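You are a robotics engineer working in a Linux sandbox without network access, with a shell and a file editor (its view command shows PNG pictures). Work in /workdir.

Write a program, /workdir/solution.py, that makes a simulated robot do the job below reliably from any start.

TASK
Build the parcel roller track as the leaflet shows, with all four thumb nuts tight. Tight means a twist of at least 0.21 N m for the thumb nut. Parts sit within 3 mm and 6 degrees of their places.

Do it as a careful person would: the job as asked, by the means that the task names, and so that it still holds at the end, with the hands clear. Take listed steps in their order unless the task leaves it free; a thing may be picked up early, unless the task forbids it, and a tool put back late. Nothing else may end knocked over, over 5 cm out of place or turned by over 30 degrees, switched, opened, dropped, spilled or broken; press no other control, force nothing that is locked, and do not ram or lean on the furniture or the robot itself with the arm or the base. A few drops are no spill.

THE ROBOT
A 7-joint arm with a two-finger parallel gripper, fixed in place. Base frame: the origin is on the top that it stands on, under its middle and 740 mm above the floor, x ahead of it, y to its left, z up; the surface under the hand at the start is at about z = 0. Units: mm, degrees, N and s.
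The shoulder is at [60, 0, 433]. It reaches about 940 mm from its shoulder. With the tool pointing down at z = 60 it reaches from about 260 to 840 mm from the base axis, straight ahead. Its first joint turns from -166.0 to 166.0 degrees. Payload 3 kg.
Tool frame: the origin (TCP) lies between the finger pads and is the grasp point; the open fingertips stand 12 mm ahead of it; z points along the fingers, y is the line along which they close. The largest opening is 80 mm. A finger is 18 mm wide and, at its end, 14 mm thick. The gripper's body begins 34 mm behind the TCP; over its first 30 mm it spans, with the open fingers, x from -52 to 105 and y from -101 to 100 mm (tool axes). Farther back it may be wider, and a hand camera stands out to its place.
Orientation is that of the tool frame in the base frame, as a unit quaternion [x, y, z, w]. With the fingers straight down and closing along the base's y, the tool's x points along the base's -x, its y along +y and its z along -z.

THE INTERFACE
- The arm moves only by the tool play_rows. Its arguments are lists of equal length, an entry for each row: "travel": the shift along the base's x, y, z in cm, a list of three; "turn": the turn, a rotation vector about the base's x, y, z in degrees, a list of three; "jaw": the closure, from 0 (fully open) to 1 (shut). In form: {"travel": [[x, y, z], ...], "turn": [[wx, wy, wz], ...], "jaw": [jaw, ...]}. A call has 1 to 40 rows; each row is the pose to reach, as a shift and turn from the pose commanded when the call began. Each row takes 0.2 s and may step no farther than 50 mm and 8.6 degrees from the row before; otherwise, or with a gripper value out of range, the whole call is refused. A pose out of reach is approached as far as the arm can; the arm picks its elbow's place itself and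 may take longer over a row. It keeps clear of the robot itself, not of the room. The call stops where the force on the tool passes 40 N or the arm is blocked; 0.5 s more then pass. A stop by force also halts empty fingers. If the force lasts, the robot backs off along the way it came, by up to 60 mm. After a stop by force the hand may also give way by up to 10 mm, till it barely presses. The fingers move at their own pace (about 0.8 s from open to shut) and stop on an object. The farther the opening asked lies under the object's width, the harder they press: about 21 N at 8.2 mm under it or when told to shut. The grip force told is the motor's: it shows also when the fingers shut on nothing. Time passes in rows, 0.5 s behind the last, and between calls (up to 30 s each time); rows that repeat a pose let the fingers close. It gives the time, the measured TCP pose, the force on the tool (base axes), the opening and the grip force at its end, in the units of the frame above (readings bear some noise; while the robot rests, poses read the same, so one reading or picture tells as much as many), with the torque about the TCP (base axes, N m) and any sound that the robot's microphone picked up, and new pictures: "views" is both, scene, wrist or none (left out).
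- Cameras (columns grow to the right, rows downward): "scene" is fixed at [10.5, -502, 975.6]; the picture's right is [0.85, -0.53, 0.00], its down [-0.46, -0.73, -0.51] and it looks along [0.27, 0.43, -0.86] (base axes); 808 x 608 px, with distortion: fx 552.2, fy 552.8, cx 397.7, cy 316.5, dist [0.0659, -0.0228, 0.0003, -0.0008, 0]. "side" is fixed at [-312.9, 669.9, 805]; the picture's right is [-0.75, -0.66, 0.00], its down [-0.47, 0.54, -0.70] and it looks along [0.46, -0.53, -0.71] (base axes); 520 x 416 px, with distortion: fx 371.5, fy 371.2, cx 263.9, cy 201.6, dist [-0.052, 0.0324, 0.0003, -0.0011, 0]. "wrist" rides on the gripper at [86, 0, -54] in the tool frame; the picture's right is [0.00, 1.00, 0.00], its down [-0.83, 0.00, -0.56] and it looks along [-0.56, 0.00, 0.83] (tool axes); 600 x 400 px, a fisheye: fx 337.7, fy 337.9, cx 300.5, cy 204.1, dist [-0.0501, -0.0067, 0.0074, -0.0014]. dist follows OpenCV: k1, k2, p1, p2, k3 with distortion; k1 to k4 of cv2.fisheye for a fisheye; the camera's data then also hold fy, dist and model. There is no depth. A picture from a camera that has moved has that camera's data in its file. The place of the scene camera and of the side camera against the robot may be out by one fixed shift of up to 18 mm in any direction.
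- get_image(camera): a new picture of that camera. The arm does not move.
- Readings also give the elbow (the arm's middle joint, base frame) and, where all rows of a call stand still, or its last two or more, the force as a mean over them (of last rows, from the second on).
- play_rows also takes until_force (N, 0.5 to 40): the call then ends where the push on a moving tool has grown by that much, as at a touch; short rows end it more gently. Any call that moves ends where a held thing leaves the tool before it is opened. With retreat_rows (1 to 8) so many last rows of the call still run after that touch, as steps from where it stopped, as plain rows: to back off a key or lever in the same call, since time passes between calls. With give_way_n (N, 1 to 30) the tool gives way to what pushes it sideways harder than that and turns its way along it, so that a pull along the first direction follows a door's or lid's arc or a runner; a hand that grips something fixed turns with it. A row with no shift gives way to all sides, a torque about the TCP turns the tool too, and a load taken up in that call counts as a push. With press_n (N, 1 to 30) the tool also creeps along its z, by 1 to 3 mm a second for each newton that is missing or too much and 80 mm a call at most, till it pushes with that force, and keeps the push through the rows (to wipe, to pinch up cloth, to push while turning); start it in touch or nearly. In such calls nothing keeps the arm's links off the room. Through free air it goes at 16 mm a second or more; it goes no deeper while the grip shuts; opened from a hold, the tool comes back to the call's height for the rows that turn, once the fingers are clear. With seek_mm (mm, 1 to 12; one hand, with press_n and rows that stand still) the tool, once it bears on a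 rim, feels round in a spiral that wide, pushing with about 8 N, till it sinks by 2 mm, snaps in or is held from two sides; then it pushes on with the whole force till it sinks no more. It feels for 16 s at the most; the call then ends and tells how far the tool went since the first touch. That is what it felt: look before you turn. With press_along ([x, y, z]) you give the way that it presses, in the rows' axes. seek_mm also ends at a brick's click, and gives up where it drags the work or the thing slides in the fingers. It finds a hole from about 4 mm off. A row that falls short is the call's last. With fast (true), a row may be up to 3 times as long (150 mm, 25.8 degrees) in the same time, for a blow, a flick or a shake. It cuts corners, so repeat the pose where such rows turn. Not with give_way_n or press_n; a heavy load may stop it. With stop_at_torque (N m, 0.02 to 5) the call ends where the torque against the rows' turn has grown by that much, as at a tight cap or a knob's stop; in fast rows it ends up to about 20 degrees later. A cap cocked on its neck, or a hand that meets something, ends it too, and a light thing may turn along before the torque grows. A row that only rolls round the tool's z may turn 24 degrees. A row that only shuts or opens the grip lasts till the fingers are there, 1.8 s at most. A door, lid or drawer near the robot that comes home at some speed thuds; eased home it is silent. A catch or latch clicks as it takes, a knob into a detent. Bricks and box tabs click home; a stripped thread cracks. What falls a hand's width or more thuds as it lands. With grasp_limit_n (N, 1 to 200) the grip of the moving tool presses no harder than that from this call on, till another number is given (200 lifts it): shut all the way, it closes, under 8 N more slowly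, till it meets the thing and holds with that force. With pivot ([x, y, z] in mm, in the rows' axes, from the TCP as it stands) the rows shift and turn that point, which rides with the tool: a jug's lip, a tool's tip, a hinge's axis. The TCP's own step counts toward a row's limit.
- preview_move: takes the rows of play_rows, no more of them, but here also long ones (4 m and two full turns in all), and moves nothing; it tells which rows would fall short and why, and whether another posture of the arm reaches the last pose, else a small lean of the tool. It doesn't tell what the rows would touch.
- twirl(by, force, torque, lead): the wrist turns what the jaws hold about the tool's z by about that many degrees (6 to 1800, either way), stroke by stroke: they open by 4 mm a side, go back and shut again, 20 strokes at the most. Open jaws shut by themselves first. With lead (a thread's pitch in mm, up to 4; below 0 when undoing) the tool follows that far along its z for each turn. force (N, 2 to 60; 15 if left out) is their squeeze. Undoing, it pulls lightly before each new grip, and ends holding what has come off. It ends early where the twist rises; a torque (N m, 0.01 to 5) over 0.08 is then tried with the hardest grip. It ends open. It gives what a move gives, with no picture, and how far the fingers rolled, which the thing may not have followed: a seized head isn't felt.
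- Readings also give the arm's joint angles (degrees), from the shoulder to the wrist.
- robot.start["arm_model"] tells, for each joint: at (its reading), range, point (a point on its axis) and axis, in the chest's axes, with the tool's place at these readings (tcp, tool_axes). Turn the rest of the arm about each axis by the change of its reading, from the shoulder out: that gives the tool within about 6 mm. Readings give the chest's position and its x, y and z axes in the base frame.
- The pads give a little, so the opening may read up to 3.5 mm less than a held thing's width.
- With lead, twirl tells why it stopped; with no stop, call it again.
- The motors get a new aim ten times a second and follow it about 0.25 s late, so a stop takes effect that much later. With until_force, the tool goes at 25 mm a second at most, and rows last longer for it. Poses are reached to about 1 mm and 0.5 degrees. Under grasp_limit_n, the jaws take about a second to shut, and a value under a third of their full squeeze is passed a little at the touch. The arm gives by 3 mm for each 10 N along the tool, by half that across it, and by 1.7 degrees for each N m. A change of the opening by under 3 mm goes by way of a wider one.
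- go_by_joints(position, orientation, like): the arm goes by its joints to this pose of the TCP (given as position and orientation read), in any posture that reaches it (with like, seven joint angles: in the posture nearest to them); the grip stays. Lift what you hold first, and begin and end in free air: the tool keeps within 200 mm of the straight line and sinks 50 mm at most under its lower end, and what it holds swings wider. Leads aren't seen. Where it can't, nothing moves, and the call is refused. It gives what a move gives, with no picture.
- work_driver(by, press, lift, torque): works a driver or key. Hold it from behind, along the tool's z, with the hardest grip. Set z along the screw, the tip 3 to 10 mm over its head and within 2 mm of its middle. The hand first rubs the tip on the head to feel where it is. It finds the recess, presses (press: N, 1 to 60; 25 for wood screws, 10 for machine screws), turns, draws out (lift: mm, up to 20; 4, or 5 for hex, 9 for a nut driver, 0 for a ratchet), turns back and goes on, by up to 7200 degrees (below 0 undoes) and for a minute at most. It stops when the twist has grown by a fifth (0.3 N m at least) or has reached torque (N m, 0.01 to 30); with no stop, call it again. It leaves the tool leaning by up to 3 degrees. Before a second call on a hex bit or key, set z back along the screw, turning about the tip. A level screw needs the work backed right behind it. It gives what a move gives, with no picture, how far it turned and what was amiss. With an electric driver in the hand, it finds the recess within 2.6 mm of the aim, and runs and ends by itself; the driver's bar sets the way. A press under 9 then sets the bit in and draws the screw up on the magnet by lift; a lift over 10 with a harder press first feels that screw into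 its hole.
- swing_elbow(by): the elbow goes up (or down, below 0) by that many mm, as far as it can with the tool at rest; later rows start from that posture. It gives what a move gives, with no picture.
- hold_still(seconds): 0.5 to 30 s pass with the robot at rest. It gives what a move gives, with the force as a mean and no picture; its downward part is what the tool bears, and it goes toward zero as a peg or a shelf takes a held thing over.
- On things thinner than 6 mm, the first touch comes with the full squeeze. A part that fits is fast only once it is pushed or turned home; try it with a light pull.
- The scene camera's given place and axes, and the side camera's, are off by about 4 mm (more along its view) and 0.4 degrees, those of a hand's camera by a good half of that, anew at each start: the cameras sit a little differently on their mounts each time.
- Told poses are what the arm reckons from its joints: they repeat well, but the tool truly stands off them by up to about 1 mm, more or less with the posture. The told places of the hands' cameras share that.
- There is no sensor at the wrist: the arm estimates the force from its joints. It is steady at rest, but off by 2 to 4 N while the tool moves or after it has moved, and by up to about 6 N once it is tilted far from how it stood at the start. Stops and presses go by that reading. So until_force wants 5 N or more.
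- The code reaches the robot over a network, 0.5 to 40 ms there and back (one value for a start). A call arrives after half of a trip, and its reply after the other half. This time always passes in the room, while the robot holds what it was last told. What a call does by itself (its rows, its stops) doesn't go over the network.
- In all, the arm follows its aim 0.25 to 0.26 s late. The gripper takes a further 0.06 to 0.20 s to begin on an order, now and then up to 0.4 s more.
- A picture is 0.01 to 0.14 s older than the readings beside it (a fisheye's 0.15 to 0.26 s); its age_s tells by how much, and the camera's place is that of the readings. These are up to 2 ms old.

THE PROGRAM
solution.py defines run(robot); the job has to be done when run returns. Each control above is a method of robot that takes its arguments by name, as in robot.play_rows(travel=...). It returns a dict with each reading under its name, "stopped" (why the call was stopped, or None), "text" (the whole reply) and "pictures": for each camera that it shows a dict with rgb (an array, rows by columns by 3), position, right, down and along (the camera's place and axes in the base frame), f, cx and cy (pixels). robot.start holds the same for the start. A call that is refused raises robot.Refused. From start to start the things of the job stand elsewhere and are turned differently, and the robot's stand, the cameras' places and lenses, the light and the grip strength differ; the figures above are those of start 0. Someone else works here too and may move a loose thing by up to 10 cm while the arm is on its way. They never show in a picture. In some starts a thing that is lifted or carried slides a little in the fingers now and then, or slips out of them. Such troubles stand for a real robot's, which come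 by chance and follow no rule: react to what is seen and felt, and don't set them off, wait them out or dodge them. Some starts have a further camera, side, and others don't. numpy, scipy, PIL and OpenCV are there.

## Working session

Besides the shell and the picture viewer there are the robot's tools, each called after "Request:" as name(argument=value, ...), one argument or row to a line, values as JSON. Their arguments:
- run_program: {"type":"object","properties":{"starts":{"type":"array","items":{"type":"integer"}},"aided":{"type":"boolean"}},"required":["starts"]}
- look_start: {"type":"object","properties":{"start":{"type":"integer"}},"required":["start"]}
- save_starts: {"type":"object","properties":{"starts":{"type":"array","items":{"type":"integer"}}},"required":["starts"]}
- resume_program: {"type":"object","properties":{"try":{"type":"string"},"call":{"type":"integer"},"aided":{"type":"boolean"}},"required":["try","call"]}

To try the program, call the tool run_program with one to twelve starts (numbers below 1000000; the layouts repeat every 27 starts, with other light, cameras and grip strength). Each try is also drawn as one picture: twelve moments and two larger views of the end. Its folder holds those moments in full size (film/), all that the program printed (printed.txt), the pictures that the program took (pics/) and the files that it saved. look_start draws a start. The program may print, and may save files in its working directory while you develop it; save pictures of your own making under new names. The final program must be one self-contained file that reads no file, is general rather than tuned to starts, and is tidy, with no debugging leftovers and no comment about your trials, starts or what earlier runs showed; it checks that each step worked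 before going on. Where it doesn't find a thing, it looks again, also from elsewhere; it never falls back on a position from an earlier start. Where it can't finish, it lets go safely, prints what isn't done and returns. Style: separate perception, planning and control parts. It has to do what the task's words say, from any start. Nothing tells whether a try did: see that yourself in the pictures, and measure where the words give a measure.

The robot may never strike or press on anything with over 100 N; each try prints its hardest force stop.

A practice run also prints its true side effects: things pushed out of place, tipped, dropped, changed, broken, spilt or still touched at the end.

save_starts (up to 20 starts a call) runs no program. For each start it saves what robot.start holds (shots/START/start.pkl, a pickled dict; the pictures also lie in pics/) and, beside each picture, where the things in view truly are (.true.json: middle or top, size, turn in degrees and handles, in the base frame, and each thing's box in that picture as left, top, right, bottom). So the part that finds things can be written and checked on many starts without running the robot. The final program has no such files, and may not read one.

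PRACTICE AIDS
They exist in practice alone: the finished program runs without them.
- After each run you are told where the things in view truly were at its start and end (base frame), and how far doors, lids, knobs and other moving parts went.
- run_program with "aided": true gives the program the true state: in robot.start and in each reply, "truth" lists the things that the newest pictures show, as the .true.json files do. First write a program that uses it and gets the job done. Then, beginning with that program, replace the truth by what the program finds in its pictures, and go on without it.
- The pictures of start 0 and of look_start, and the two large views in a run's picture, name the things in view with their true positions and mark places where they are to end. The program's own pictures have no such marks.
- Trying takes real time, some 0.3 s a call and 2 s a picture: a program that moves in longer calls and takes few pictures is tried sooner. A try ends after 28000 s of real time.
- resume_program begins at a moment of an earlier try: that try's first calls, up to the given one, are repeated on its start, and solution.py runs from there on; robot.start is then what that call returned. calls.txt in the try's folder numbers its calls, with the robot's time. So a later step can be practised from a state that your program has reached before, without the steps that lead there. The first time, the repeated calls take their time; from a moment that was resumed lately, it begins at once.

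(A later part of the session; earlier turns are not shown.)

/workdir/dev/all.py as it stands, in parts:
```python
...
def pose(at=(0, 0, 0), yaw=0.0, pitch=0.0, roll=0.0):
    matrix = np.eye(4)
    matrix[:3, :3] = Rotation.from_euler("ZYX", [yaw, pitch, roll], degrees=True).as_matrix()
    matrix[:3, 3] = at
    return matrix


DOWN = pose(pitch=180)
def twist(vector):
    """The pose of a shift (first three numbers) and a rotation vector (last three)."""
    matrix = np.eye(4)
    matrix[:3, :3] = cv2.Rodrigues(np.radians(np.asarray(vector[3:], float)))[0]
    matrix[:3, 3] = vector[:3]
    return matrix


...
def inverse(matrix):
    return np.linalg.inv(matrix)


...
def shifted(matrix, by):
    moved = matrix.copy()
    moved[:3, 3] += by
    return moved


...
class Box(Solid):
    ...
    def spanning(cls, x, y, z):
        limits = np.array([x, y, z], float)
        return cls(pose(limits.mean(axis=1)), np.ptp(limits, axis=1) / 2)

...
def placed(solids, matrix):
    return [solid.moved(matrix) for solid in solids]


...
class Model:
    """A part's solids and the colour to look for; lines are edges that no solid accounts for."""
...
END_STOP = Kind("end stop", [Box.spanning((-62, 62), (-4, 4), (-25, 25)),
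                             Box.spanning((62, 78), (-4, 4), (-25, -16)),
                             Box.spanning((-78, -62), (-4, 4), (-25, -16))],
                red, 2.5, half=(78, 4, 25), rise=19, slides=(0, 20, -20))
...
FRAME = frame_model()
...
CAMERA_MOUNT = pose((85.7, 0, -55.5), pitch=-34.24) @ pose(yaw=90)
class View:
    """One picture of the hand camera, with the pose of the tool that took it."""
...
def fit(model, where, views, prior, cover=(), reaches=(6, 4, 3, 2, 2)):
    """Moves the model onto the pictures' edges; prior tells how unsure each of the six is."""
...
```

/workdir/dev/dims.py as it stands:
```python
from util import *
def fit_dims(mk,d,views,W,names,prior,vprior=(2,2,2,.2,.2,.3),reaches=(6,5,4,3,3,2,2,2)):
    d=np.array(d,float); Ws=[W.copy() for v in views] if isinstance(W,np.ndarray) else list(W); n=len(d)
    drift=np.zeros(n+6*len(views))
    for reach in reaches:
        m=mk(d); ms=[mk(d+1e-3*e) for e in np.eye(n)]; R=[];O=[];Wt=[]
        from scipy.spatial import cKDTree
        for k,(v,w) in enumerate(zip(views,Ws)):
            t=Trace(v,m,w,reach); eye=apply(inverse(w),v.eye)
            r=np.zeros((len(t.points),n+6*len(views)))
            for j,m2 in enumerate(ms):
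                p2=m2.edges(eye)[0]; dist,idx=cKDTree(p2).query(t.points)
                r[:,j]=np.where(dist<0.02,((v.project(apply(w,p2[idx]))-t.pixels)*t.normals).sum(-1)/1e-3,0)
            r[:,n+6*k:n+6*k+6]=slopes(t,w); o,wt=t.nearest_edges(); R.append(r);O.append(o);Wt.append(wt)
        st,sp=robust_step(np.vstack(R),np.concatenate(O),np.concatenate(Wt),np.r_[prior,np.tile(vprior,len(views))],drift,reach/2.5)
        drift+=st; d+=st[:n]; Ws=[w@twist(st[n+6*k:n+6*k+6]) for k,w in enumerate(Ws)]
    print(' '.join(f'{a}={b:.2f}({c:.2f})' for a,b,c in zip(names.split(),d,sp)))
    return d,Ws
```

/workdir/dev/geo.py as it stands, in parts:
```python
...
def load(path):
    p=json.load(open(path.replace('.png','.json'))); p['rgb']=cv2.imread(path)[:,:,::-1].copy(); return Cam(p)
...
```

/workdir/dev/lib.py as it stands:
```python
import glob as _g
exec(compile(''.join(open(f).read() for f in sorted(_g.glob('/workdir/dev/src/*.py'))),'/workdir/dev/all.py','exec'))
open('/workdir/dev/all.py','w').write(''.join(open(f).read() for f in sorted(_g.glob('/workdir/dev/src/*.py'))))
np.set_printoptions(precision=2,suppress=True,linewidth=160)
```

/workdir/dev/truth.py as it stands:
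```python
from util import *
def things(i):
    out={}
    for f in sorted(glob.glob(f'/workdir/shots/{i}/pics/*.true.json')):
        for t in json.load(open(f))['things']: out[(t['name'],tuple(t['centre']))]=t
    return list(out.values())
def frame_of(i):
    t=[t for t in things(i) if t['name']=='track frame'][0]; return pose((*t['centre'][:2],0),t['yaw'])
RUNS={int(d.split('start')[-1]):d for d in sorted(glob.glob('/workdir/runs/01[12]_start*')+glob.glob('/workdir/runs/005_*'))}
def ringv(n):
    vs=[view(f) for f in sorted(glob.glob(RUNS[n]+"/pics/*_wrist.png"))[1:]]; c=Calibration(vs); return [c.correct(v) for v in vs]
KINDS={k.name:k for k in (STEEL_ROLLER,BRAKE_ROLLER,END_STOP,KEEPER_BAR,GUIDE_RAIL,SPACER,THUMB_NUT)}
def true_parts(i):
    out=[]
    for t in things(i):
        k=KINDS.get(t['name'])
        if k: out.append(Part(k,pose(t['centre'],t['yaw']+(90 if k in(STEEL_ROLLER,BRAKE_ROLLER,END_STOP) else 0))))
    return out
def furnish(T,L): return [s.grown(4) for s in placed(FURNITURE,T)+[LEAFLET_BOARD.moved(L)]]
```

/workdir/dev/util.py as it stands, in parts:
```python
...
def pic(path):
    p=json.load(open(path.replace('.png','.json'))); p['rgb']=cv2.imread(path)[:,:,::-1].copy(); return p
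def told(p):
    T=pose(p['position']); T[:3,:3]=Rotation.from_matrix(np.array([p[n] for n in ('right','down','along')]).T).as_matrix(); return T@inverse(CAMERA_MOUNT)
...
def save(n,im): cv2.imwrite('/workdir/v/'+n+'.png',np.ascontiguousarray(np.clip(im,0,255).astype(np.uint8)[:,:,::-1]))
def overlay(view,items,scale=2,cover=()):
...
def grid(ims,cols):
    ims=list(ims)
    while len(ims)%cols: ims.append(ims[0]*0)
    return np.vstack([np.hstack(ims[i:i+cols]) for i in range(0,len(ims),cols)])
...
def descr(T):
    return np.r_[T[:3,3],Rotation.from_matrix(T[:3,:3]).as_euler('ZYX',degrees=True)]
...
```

View /workdir/v/a.png

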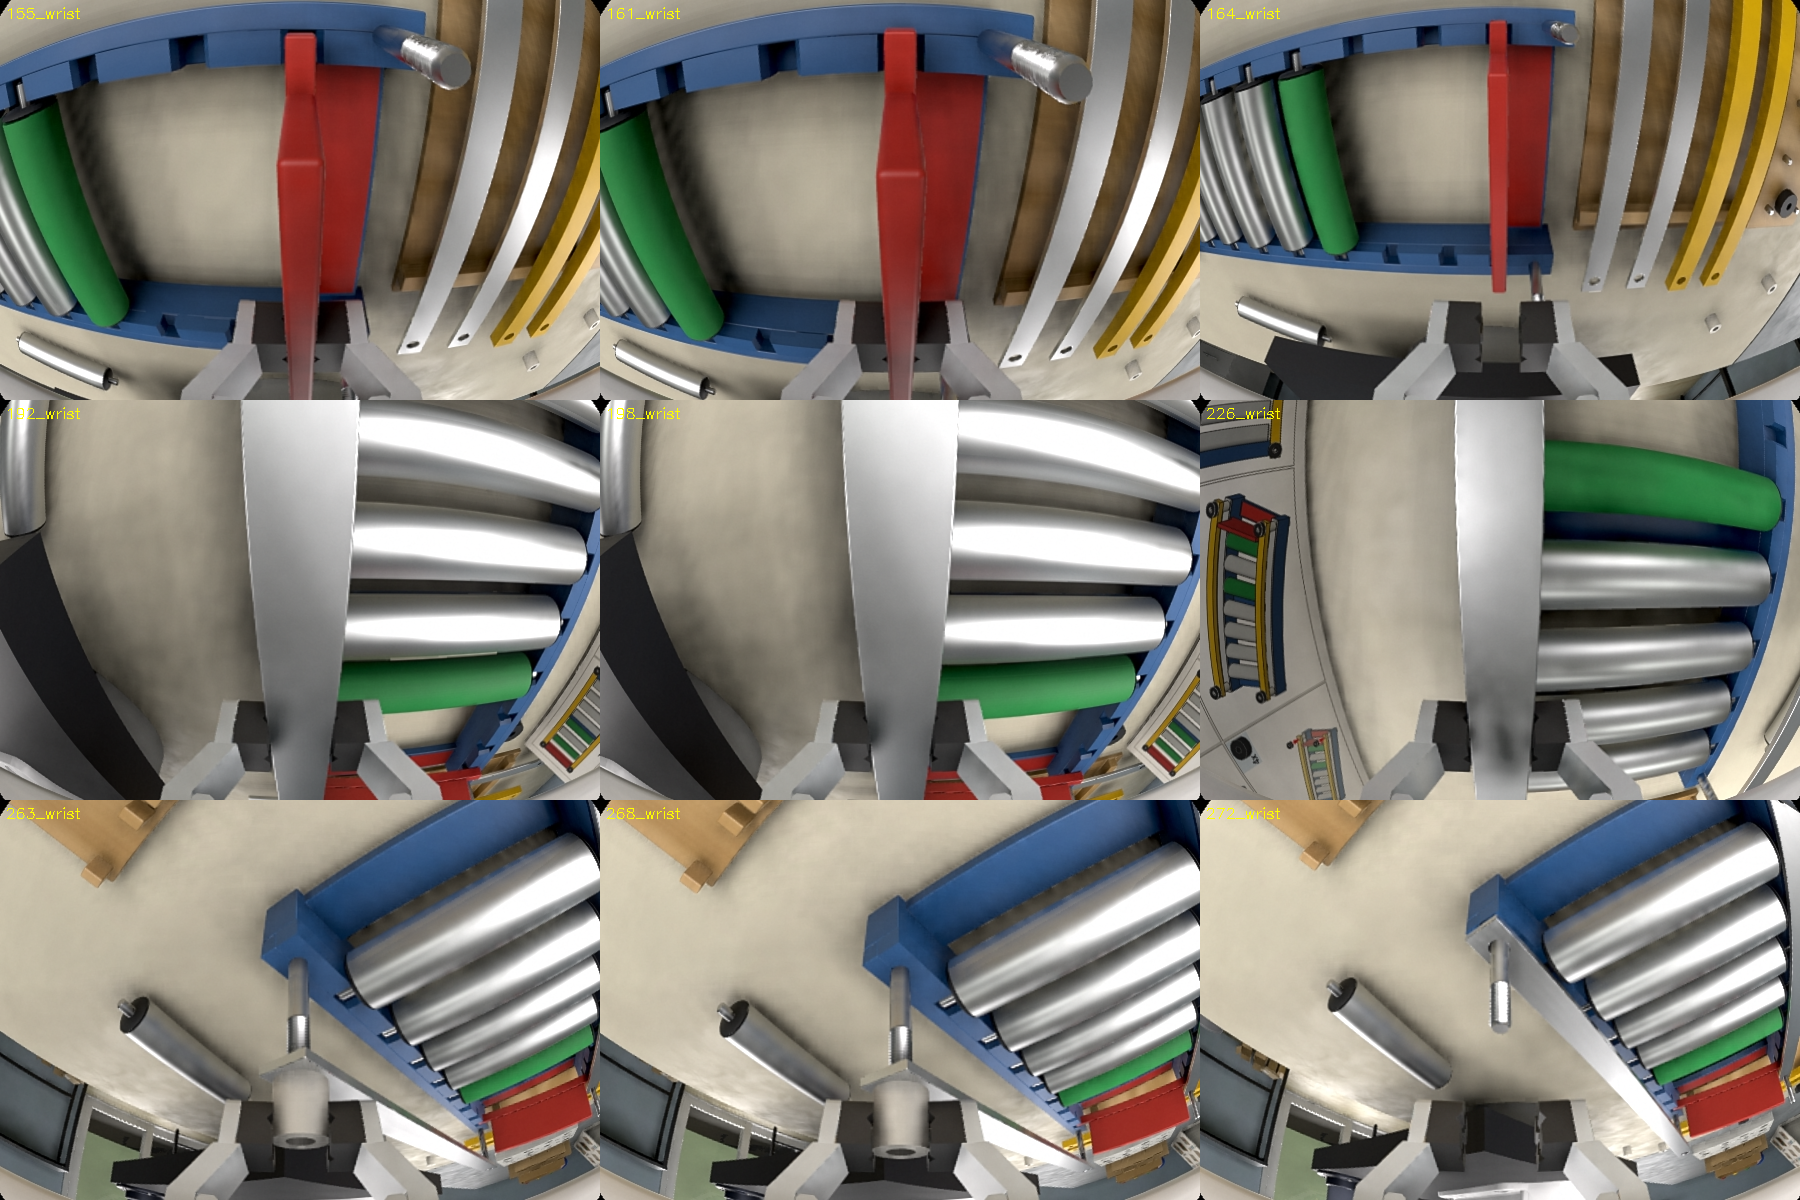

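```bash
cd /workdir/dev
cat >> util.py <<'E'
M0=twist((0,0,0,-.16,0,.04))@CAMERA_MOUNT; M0[:3,3]=(86.1,0.05,-53.85)
def v0(run,n,gap):
    p=pic(glob.glob(f'/workdir/runs/{run}_*/pics/{n}_wrist.png')[0]); s=pickle.load(open('/workdir/shots/0/start.pkl','rb'))
    v=View(p,shifted(told(p),s['position']-told(s['pictures']['wrist'])[:3,3]),gap); v.mount=M0; return v
E
sed -i 's/slopes(t,w)/t.slopes(w)/' dims.py
cat > t14.py <<'E'
from truth import *
from dims import fit_dims
def mk(d):
    a,b,t,h,H=d
    return Model('e',[Box.spanning((-a,a),(-t,t),(-25,H)),Box.spanning((a,b),(-t,t),(-25,h)),Box.spanning((-b,-a),(-t,t),(-25,h))],red,1.7)
vs=[v0('022',n,g) for n,g in (('135',17),('149',8),('155',8))]+[v0('015','119',24),v0('015','123',8)]
W=pose((335.4,589.6,33))
Ws=[W]+[v.tool@inverse(DOWN)@pose((0.5,0,-19)) for v in vs[1:3]]+[W,W]
d,Ws=fit_dims(mk,[62,78,4,-16,25],vs,Ws,'a b t h H',[1,1,1,1,1],vprior=(2,2,.5,.1,.3,.3))
for w,v in zip(Ws,vs): print(descr(w),v.tool[:3,3])
F=fit(FRAME,pose((314.3,135.1,0),-90.1),vs[1:3],(2,2,.3,.05,.05,.3),placed(END_STOP.solids,Ws[2])).where; print(descr(F))
ims=[overlay(vs[2],[(mk(d),Ws[2]),(FRAME,F)],6)[:1100,1400:2300],overlay(vs[0],[(mk(d),Ws[0])],6)[:1100,1400:2300]]
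save('a',grid(ims,2))
E
python3 t14.py
```

```text
a=61.42(0.31) b=77.65(0.38) t=4.01(0.03) h=-16.99(0.69) H=24.55(0.44)
[334.91 590.05  32.97   0.01  -0.02  -0.02] [335.25 590.33 131.98]
[ 313.76  -11.68  136.83 -179.91   -0.14    0.06] [314.48 -11.58 156.14]
[ 313.51  -11.38   69.49 -179.94    0.15    0.11] [314.06 -11.21  88.51]
[335.02 590.    33.04   0.02   0.03  -0.03] [335.2  590.65 130.1 ]
[335.62 590.11  33.04  -0.06  -0.08   0.07] [335.3 590.   50.1]
[314.16 135.46   0.08 -90.07  -0.07   0.05]
```

View /workdir/v/a.png

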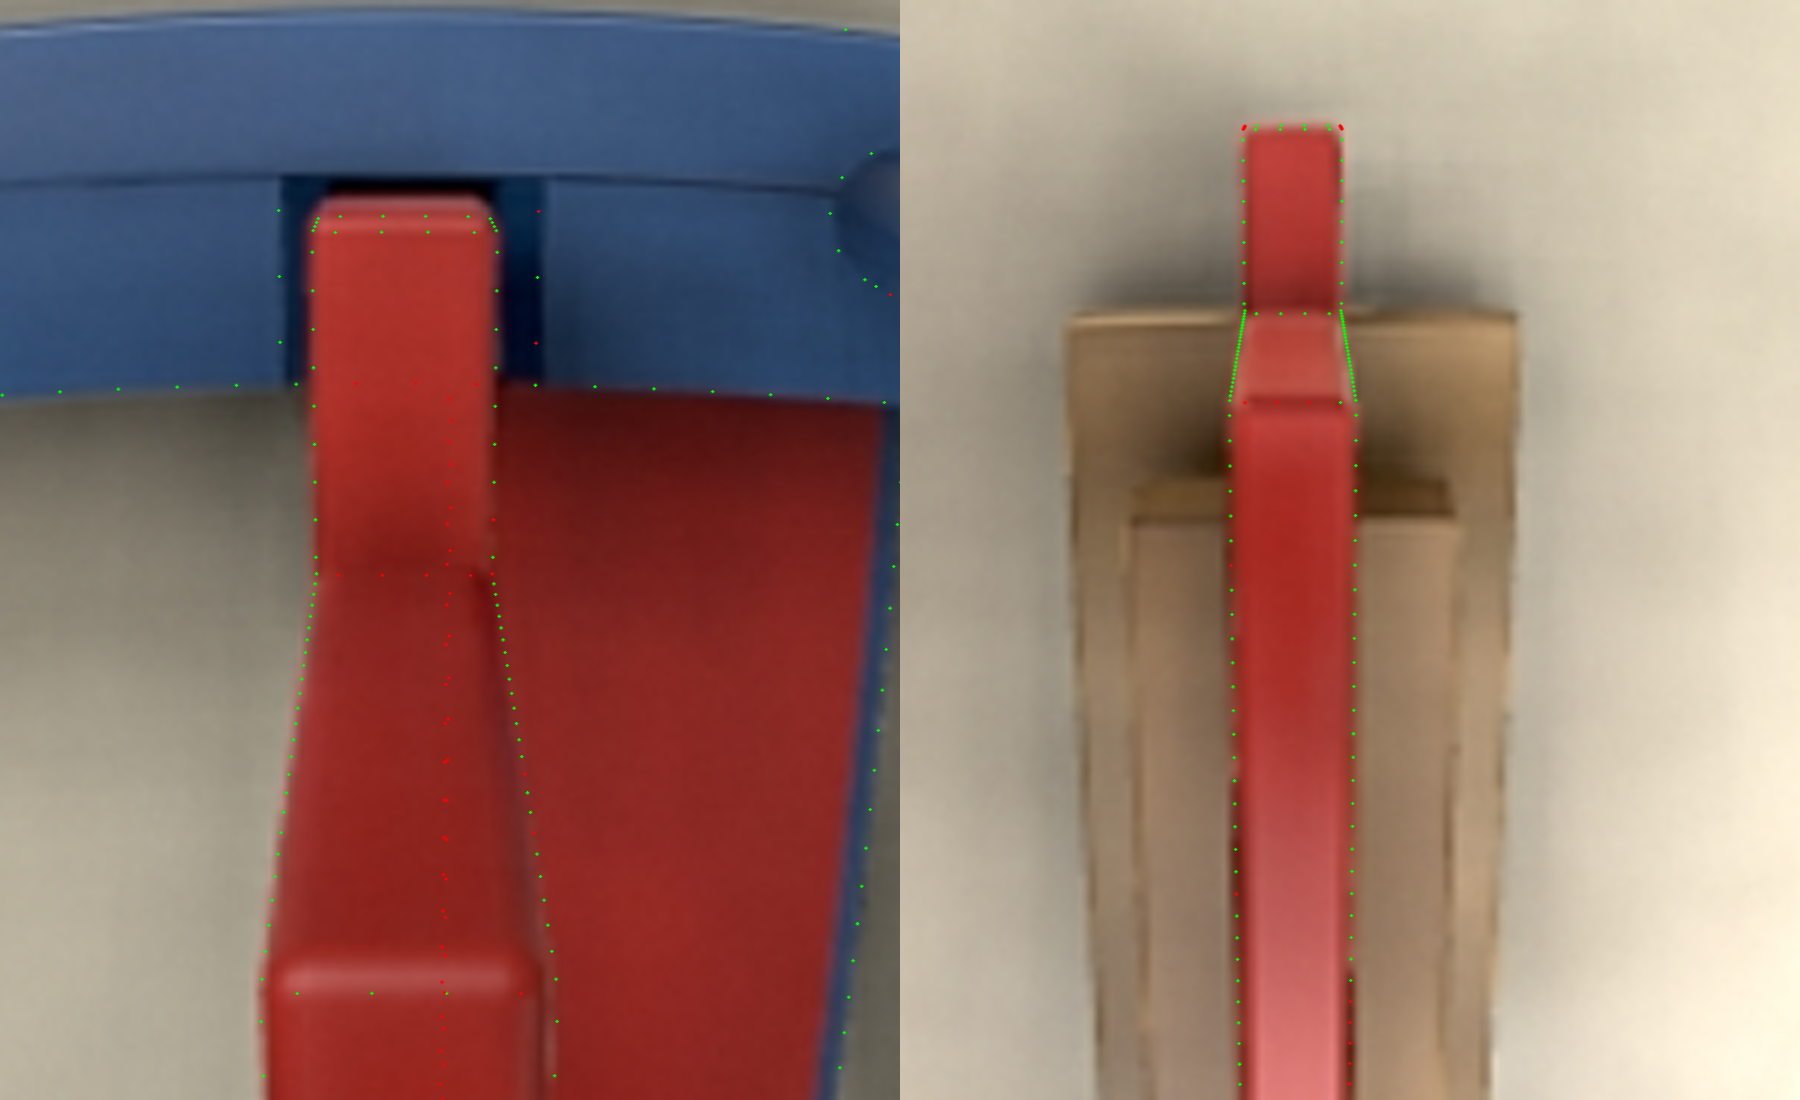

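```bash
cd /workdir/dev; wc -l src/*.py *.py
```

```text
    20 src/00_head.py
   211 src/10_geometry.py
   138 src/20_models.py
    52 src/25_scene.py
   185 src/30_views.py
    93 src/35_charts.py
   119 src/50_kinematics.py
   128 src/55_paths.py
   109 src/60_plans.py
    76 src/70_arm.py
  1131 all.py
     4 build.py
    25 cal.py
    18 dims.py
    25 exp1.py
    21 exp2.py
    24 exp3.py
    10 exp4.py
     9 exp5.py
    14 exp6.py
    40 exp7.py
    16 exp8.py
    16 exp_base.py
    41 geo.py
    10 kin0.py
     4 lib.py
    25 mini.py
    10 mont.py
     9 t1.py
     5 t10.py
    21 t11.py
     8 t12.py
    11 t13.py
    13 t14.py
    18 t2.py
     6 t3.py
    14 t4.py
    22 t5.py
    25 t6.py
    13 t7.py
    45 t8.py
    12 t9.py
    19 truth.py
    33 util.py
  2848 total
```

```bash
cd /workdir/dev; cat src/00_head.py src/10_geometry.py src/20_models.py src/25_scene.py
```

```text
"""Builds the parcel roller track: rollers, end stop, keeper bars, spacers, guide rails, nuts.

The file has five parts: geometry, the parts' models, perception, planning and control.
Lengths are in mm, angles in degrees, and poses are 4 x 4 matrices in the robot's base frame.
"""
import copy
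import heapq
import itertools
from dataclasses import dataclass, field

import cv2
import numpy as np
from scipy import ndimage
from scipy.spatial.transform import Rotation


class Trouble(Exception):
    """A step did not work out; the message says why."""


# ======================================================================================
# Geometry
# ======================================================================================

def pose(at=(0, 0, 0), yaw=0.0, pitch=0.0, roll=0.0):
    matrix = np.eye(4)
    matrix[:3, :3] = Rotation.from_euler("ZYX", [yaw, pitch, roll], degrees=True).as_matrix()
    matrix[:3, 3] = at
    return matrix


DOWN = pose(pitch=180)


def twist(vector):
    """The pose of a shift (first three numbers) and a rotation vector (last three)."""
    matrix = np.eye(4)
    matrix[:3, :3] = cv2.Rodrigues(np.radians(np.asarray(vector[3:], float)))[0]
    matrix[:3, 3] = vector[:3]
    return matrix


def rotation_vector(matrix):
    return Rotation.from_matrix(matrix[:3, :3]).as_rotvec(degrees=True)


def inverse(matrix):
    return np.linalg.inv(matrix)


def apply(matrix, points):
    return np.asarray(points, float) @ matrix[:3, :3].T + matrix[:3, 3]


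def shifted(matrix, by):
    moved = matrix.copy()
    moved[:3, 3] += by
    return moved


def raised(matrix, height):
    return shifted(matrix, (0, 0, height))


def heading(vector):
    return float(np.degrees(np.arctan2(vector[1], vector[0])))


def wrapped(angle, period=360.0):
    return (angle + period / 2) % period - period / 2


def length(vectors):
    return np.linalg.norm(vectors, axis=-1)


def unit(vectors):
    return vectors / np.maximum(length(vectors), 1e-9)[..., None]


def apart(first, second):
    """The horizontal distance of two poses."""
    return float(length(first[:2, 3] - second[:2, 3]))


def line_samples(start, end, step):
    """Points along a straight edge, and the edge's direction at each of them."""
    count = max(1, int(length(end - start) / step))
    share = (np.arange(count)[:, None] + 0.5) / count
    return start + share * (end - start), np.tile(unit(end - start), (count, 1))


def slab_span(start, direction, half):
    """The stretch of the rays start + t * direction that lies within +-half."""
    direction = np.where(np.abs(direction) < 1e-9, 1e-9, direction)
    first, second = (-half - start) / direction, (half - start) / direction
    return np.minimum(first, second), np.maximum(first, second)


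class Solid:
    """A convex body; subclasses describe it in its own axes."""

    def __init__(self, frame, half):
        self.frame, self.half = frame, np.asarray(half, float)
        self.to_local = inverse(frame)

    def moved(self, matrix):
        return type(self)(matrix @ self.frame, self.half)

    def grown(self, by):
        return type(self)(self.frame, self.half + by)

    def distance(self, points):
        excess = self.excess(apply(self.to_local, points))
        return length(np.maximum(excess, 0)) + np.minimum(excess.max(axis=-1), 0)

    def hides(self, eye, points):
        """Which of the points lie behind the body as seen from the eye."""
        start = apply(self.to_local, eye)
        direction = apply(self.to_local, points) - start
        enter, leave = self.span(start, direction)
        return np.minimum(leave, 1.0) - np.maximum(enter, 0.0) > 0.3 / length(direction)

    def edges(self, eye, step):
        """Points and directions on the edges that face the eye."""
        pieces = self.local_edges(apply(self.to_local, eye), step)
        if not pieces:
            return np.zeros((0, 3)), np.zeros((0, 3))
        points, directions = (np.vstack(column) for column in zip(*pieces))
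        return apply(self.frame, points), directions @ self.frame[:3, :3].T


class Box(Solid):
    @classmethod
    def spanning(cls, x, y, z):
        limits = np.array([x, y, z], float)
        return cls(pose(limits.mean(axis=1)), np.ptp(limits, axis=1) / 2)

    def excess(self, points):
        return np.abs(points) - self.half

    def span(self, start, direction):
        enter, leave = slab_span(start, direction, self.half)
        return enter.max(axis=-1), leave.min(axis=-1)

    def local_edges(self, eye, step):
        pieces = []
        for axis, signs in itertools.product(range(3), itertools.product((-1, 1), repeat=2)):
            across = [other for other in range(3) if other != axis]
            if (eye[across] * signs > self.half[across]).any():
                start, end = -self.half, self.half.copy()
                start[across] = end[across] = self.half[across] * signs
                pieces.append(line_samples(start, end, step))
        return pieces


class Rod(Solid):
    """A cylinder along its z; half holds the radius twice, then half the length."""

    @classmethod
    def upright(cls, radius, z, at=(0, 0)):
        return cls(pose((*at, np.mean(z))), (radius, radius, np.ptp(z) / 2))

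    @classmethod
    def along_x(cls, radius, x):
        return cls(pose((np.mean(x), 0, 0), pitch=90), (radius, radius, np.ptp(x) / 2))

    def excess(self, points):
        return np.stack([length(points[..., :2]) - self.half[0],
                         np.abs(points[..., 2]) - self.half[2]], axis=-1)

    def span(self, start, direction):
        square = np.maximum((direction[..., :2] ** 2).sum(axis=-1), 1e-9)
        middle = -(direction[..., :2] @ start[:2]) / square
        spread = middle ** 2 - (start[:2] @ start[:2] - self.half[0] ** 2) / square
        spread = np.sqrt(np.maximum(spread, 0))
        enter, leave = slab_span(start[2], direction[..., 2], self.half[2])
        return np.maximum(enter, middle - spread), np.minimum(leave, middle + spread)

    def rim(self, side, step):
        count = max(12, int(2 * np.pi * self.half[0] / step))
        angle = np.arange(count) * 2 * np.pi / count
        cos, sin = np.cos(angle), np.sin(angle)
        return (np.c_[cos, sin, np.full(count, side)] * self.half,
                np.c_[-sin, cos, np.zeros(count)])

    def local_edges(self, eye, step):
        radius, pieces = self.half[0], []
        for side in (-1, 1):
            points, directions = self.rim(side, step)
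            seen = (eye[2] * side > self.half[2]) | (points[:, :2] @ eye[:2] > radius ** 2)
            pieces.append((points[seen], directions[seen]))
            if length(eye[:2]) > 1.5 * radius:
                angle = np.arctan2(eye[1], eye[0]) + side * np.arccos(radius / length(eye[:2]))
                foot = np.array([np.cos(angle), np.sin(angle), -1]) * self.half
                pieces.append(line_samples(foot, foot * (1, 1, -1), step))
        return pieces


class Bore(Rod):
    """A through hole: it shows its near rim and neither hides nor blocks anything."""

    def distance(self, points):
        return np.full(np.shape(points)[:-1], np.inf)

    def hides(self, eye, points):
        return np.zeros(len(points), bool)

    def local_edges(self, eye, step):
        return [self.rim(np.sign(eye[2]), step)] if abs(eye[2]) > self.half[2] else []


def placed(solids, matrix):
    return [solid.moved(matrix) for solid in solids]


def hidden(solids, eye, points):
    mask = np.zeros(len(points), bool)
    for solid in solids:
        mask |= solid.hides(eye, points)
    return mask


def gap(solids, centres, radii):
    """The least distance of spheres (last but one axis) from the solids."""
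    least = np.full(np.shape(centres)[:-2], np.inf)
    for solid in solids:
        least = np.minimum(least, (solid.distance(centres) - radii).min(axis=-1))
    return least


# ======================================================================================
# The parts in their own axes: x runs along a part, and the fingers close along its y
# ======================================================================================

def ramp(value, low, high):
    return np.clip((value - low) / (high - low), 0, 1)


def excess_of(colours, weights):
    """A colour difference, relative to the colour's brightness."""
    return colours @ np.array(weights, np.float32) / (colours.max(axis=-1) + 12)


def blue(colours):
    return ramp(excess_of(colours, (-1, 0, 1)), 0.12, 0.30)


def green(colours):
    return ramp(np.minimum(excess_of(colours, (-1, 1, 0)), excess_of(colours, (0, 1, -1))),
                0.10, 0.25)


def red(colours):
    return ramp(excess_of(colours, (1, -1, 0)), 0.36, 0.48)


def yellow(colours):
    return ramp(excess_of(colours, (0, 1, -1)), 0.32, 0.48)


@dataclass(eq=False)
class Model:
    """A part's solids and the colour to look for; lines are edges that no solid accounts for."""
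    name: str
    solids: list
    tint: object = None
    step: float = 3.0
    lines: list = field(default_factory=list)

    def edges(self, eye):
        pieces = [solid.edges(eye, self.step) for solid in self.solids]
        pieces += [line_samples(*np.array(line, float), self.step) for line in self.lines]
        points, directions = (np.vstack(column) for column in zip(*pieces))
        seen = ~hidden([solid.grown(-0.05) for solid in self.solids], eye, points)
        return points[seen], directions[seen]


@dataclass(eq=False)
class Kind(Model):
    """A kind of loose part, and how it may be gripped.

    half is half its size. The grip lies rise above its middle, at one of the slides along it,
    and leans by one of the pitches. Each of the twins is a pose in which it looks the same.
    """
    half: tuple = ()
    rise: float = 0.0
    slides: tuple = (0,)
    pitches: tuple = (0, 12, -12, 24, -24, 36)
    twins: tuple = (pose(), pose(yaw=180))

    @property
    def width(self):
        return 2 * self.half[1]


def roller(name, tint):
    solids = [Rod.along_x(15, (-64, 64)), Rod.along_x(3.8, (64, 78)), Rod.along_x(3.8, (-78, -64))]
    twins = [pose(yaw=yaw, roll=roll) for yaw in (0, 180) for roll in range(-45, 46, 15)]
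    return Kind(name, solids, tint, 2.5, half=(78, 15, 15), rise=3, slides=(0, 20, -20, 40, -40),
                twins=twins)


def bar(name, thickness, tint):
    z = (-thickness / 2, thickness / 2)
    solids = [Box.spanning((-185, 185), (-9.5, 9.5), z), Bore.upright(4.7, z, (172, 0)),
              Bore.upright(4.7, z, (-172, 0))]
    return Kind(name, solids, tint, half=(185, 9.5, thickness / 2), rise=4,
                slides=(0, 22, -22, 45, -45, 65, -65), pitches=(0, 12, -12))


def ring(name, radius, bore, height, rise, pitches):
    z = (-height / 2, height / 2)
    return Kind(name, [Rod.upright(radius, z), Bore.upright(bore, z)], None, 1.5,
                half=(radius, radius, height / 2), rise=rise, pitches=pitches,
                twins=[pose(yaw=yaw) for yaw in range(0, 360, 20)])


STEEL_ROLLER = roller("steel roller", None)
BRAKE_ROLLER = roller("brake roller", green)
END_STOP = Kind("end stop", [Box.spanning((-62, 62), (-4, 4), (-25, 25)),
                             Box.spanning((62, 78), (-4, 4), (-25, -16)),
                             Box.spanning((-78, -62), (-4, 4), (-25, -16))],
                red, 2.5, half=(78, 4, 25), rise=19, slides=(0, 20, -20))
KEEPER_BAR = bar("keeper bar", 4, None)
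GUIDE_RAIL = bar("guide rail", 12, yellow)
SPACER = ring("spacer", 9, 4.4, 20, 11, (0, 15, -15, 30))
THUMB_NUT = ring("thumb nut", 14, 4.1, 12, 9, (0,))

RAIL_TOP, STUD_TOP = 40.0, 90.0
STUDS = list(itertools.product((-172, 172), (-78, 78)))
NOTCHES = [-140 + 42 * index for index in range(7)] + [147]


def frame_model():
    """The frame: x points to its red end."""
    solids = [Box.spanning((-185, 185), y, (4, RAIL_TOP)) for y in ((-88, -68), (68, 88))]
    solids += [Box.spanning((x - 15, x + 15), (-68, 68), (4, 11.5)) for x in (-165, 0, 165)]
    solids += [Rod.upright(3.95, (RAIL_TOP, STUD_TOP), stud) for stud in STUDS]
    lines = [((x + lip, 68.5 * side, RAIL_TOP), (x + lip, 79 * side, RAIL_TOP))
             for x, lip, side in itertools.product(NOTCHES, (-6.4, 6.4), (-1, 1))]
    return Model("frame", solids, None, 3.0, lines)


FRAME = frame_model()


def finger_solids(opening):
    """The fingers in the tool's axes, a little oversize."""
    solids = []
    for side in (-1, 1):
        inner = side * opening / 2
        solids.append(Box.spanning((-10, 10), sorted((inner - side * 0.5, inner + side * 15)), (-9, 12)))
        solids.append(Box.spanning((-12, 12), sorted((inner + side * 2, inner + side * 30)), (-45, -7)))
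    return solids


def finger_lines(side):
    """The edges of one open finger that the hand camera sees."""
    lines = [((9, 49.3, -5), (9, 49.3, 8)), ((9, 54.26, -5), (9, 54.26, 8)),
             ((9, 41, 9.09), (9, 52.5, 9.09)), ((7, 48.04, -6), (-7, 48.04, -6)),
             ((-8.28, 41, -6), (-8.28, 47.5, -6))]
    return list(np.array(lines) * (1, side, 1))


OPEN_FINGERS = Model("fingers", [], None, 0.5, finger_lines(-1) + finger_lines(1))
FINGER_WHITE = [(9, y, z) for y in (-51.8, 51.8) for z in range(-4, 8, 2)]


def outline(*corners):
    return list(zip(corners, corners[1:] + corners[:1]))


TABLE = Model("table", [], None, 12.0,
              outline((-399, -599, 0), (399, -599, 0), (399, 599, 0), (-399, 599, 0)))
LEAFLET = Model("leaflet", [], None, 8.0,
                outline((0, -210, 0), (148.5, -210, 257.2), (148.5, 210, 257.2), (0, 210, 0)))

# In the table's axes, x towards the wall: wall, window sill and what the next tables carry.
FURNITURE = [Box.spanning((400, 900), (-2000, 2000), (-500, 2000)),
             Box.spanning((338, 400), (-2000, 2000), (296, 350)),
             Box.spanning((-400, 400), (635, 2000), (0, 100)),
             Box.spanning((-400, 400), (-2000, -635), (0, 100))]
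LEAFLET_BOARD = Box(pose((76, 0, 128), pitch=30), (4, 212, 151))
GROUND = Box.spanning((-2000, 2000), (-2000, 2000), (-500, 0))
CLUTTER = Box.spanning((-2000, 2000), (-2000, 2000), (-500, 58))
FRAME_BLOCK = Box.spanning((-187, 187), (-93, 93), (0, STUD_TOP))


@dataclass(eq=False)
class Part:
    model: Model
    where: np.ndarray

    @property
    def solids(self):
        return placed(self.model.solids, self.where)


@dataclass
class Scene:
    """What is known of the workplace; built parts are kept in the frame's axes."""
    furniture: list
    frame: np.ndarray
    loose: list = field(default_factory=list)
    built: list = field(default_factory=list)

    def work(self):
        """The solids of the frame and of all that has been built on it."""
        solids = FRAME.solids + [solid for part in self.built for solid in part.solids]
        return placed(solids, self.frame)

    def obstacles(self, without=None):
        parts = [solid for part in self.loose if part is not without for solid in part.solids]
        return [GROUND] + self.furniture + self.work() + parts

    def airspace(self):
        """The generous bounds that the arm stays outside of between its errands."""
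        return [CLUTTER, FRAME_BLOCK.moved(self.frame)] + self.furniture
```

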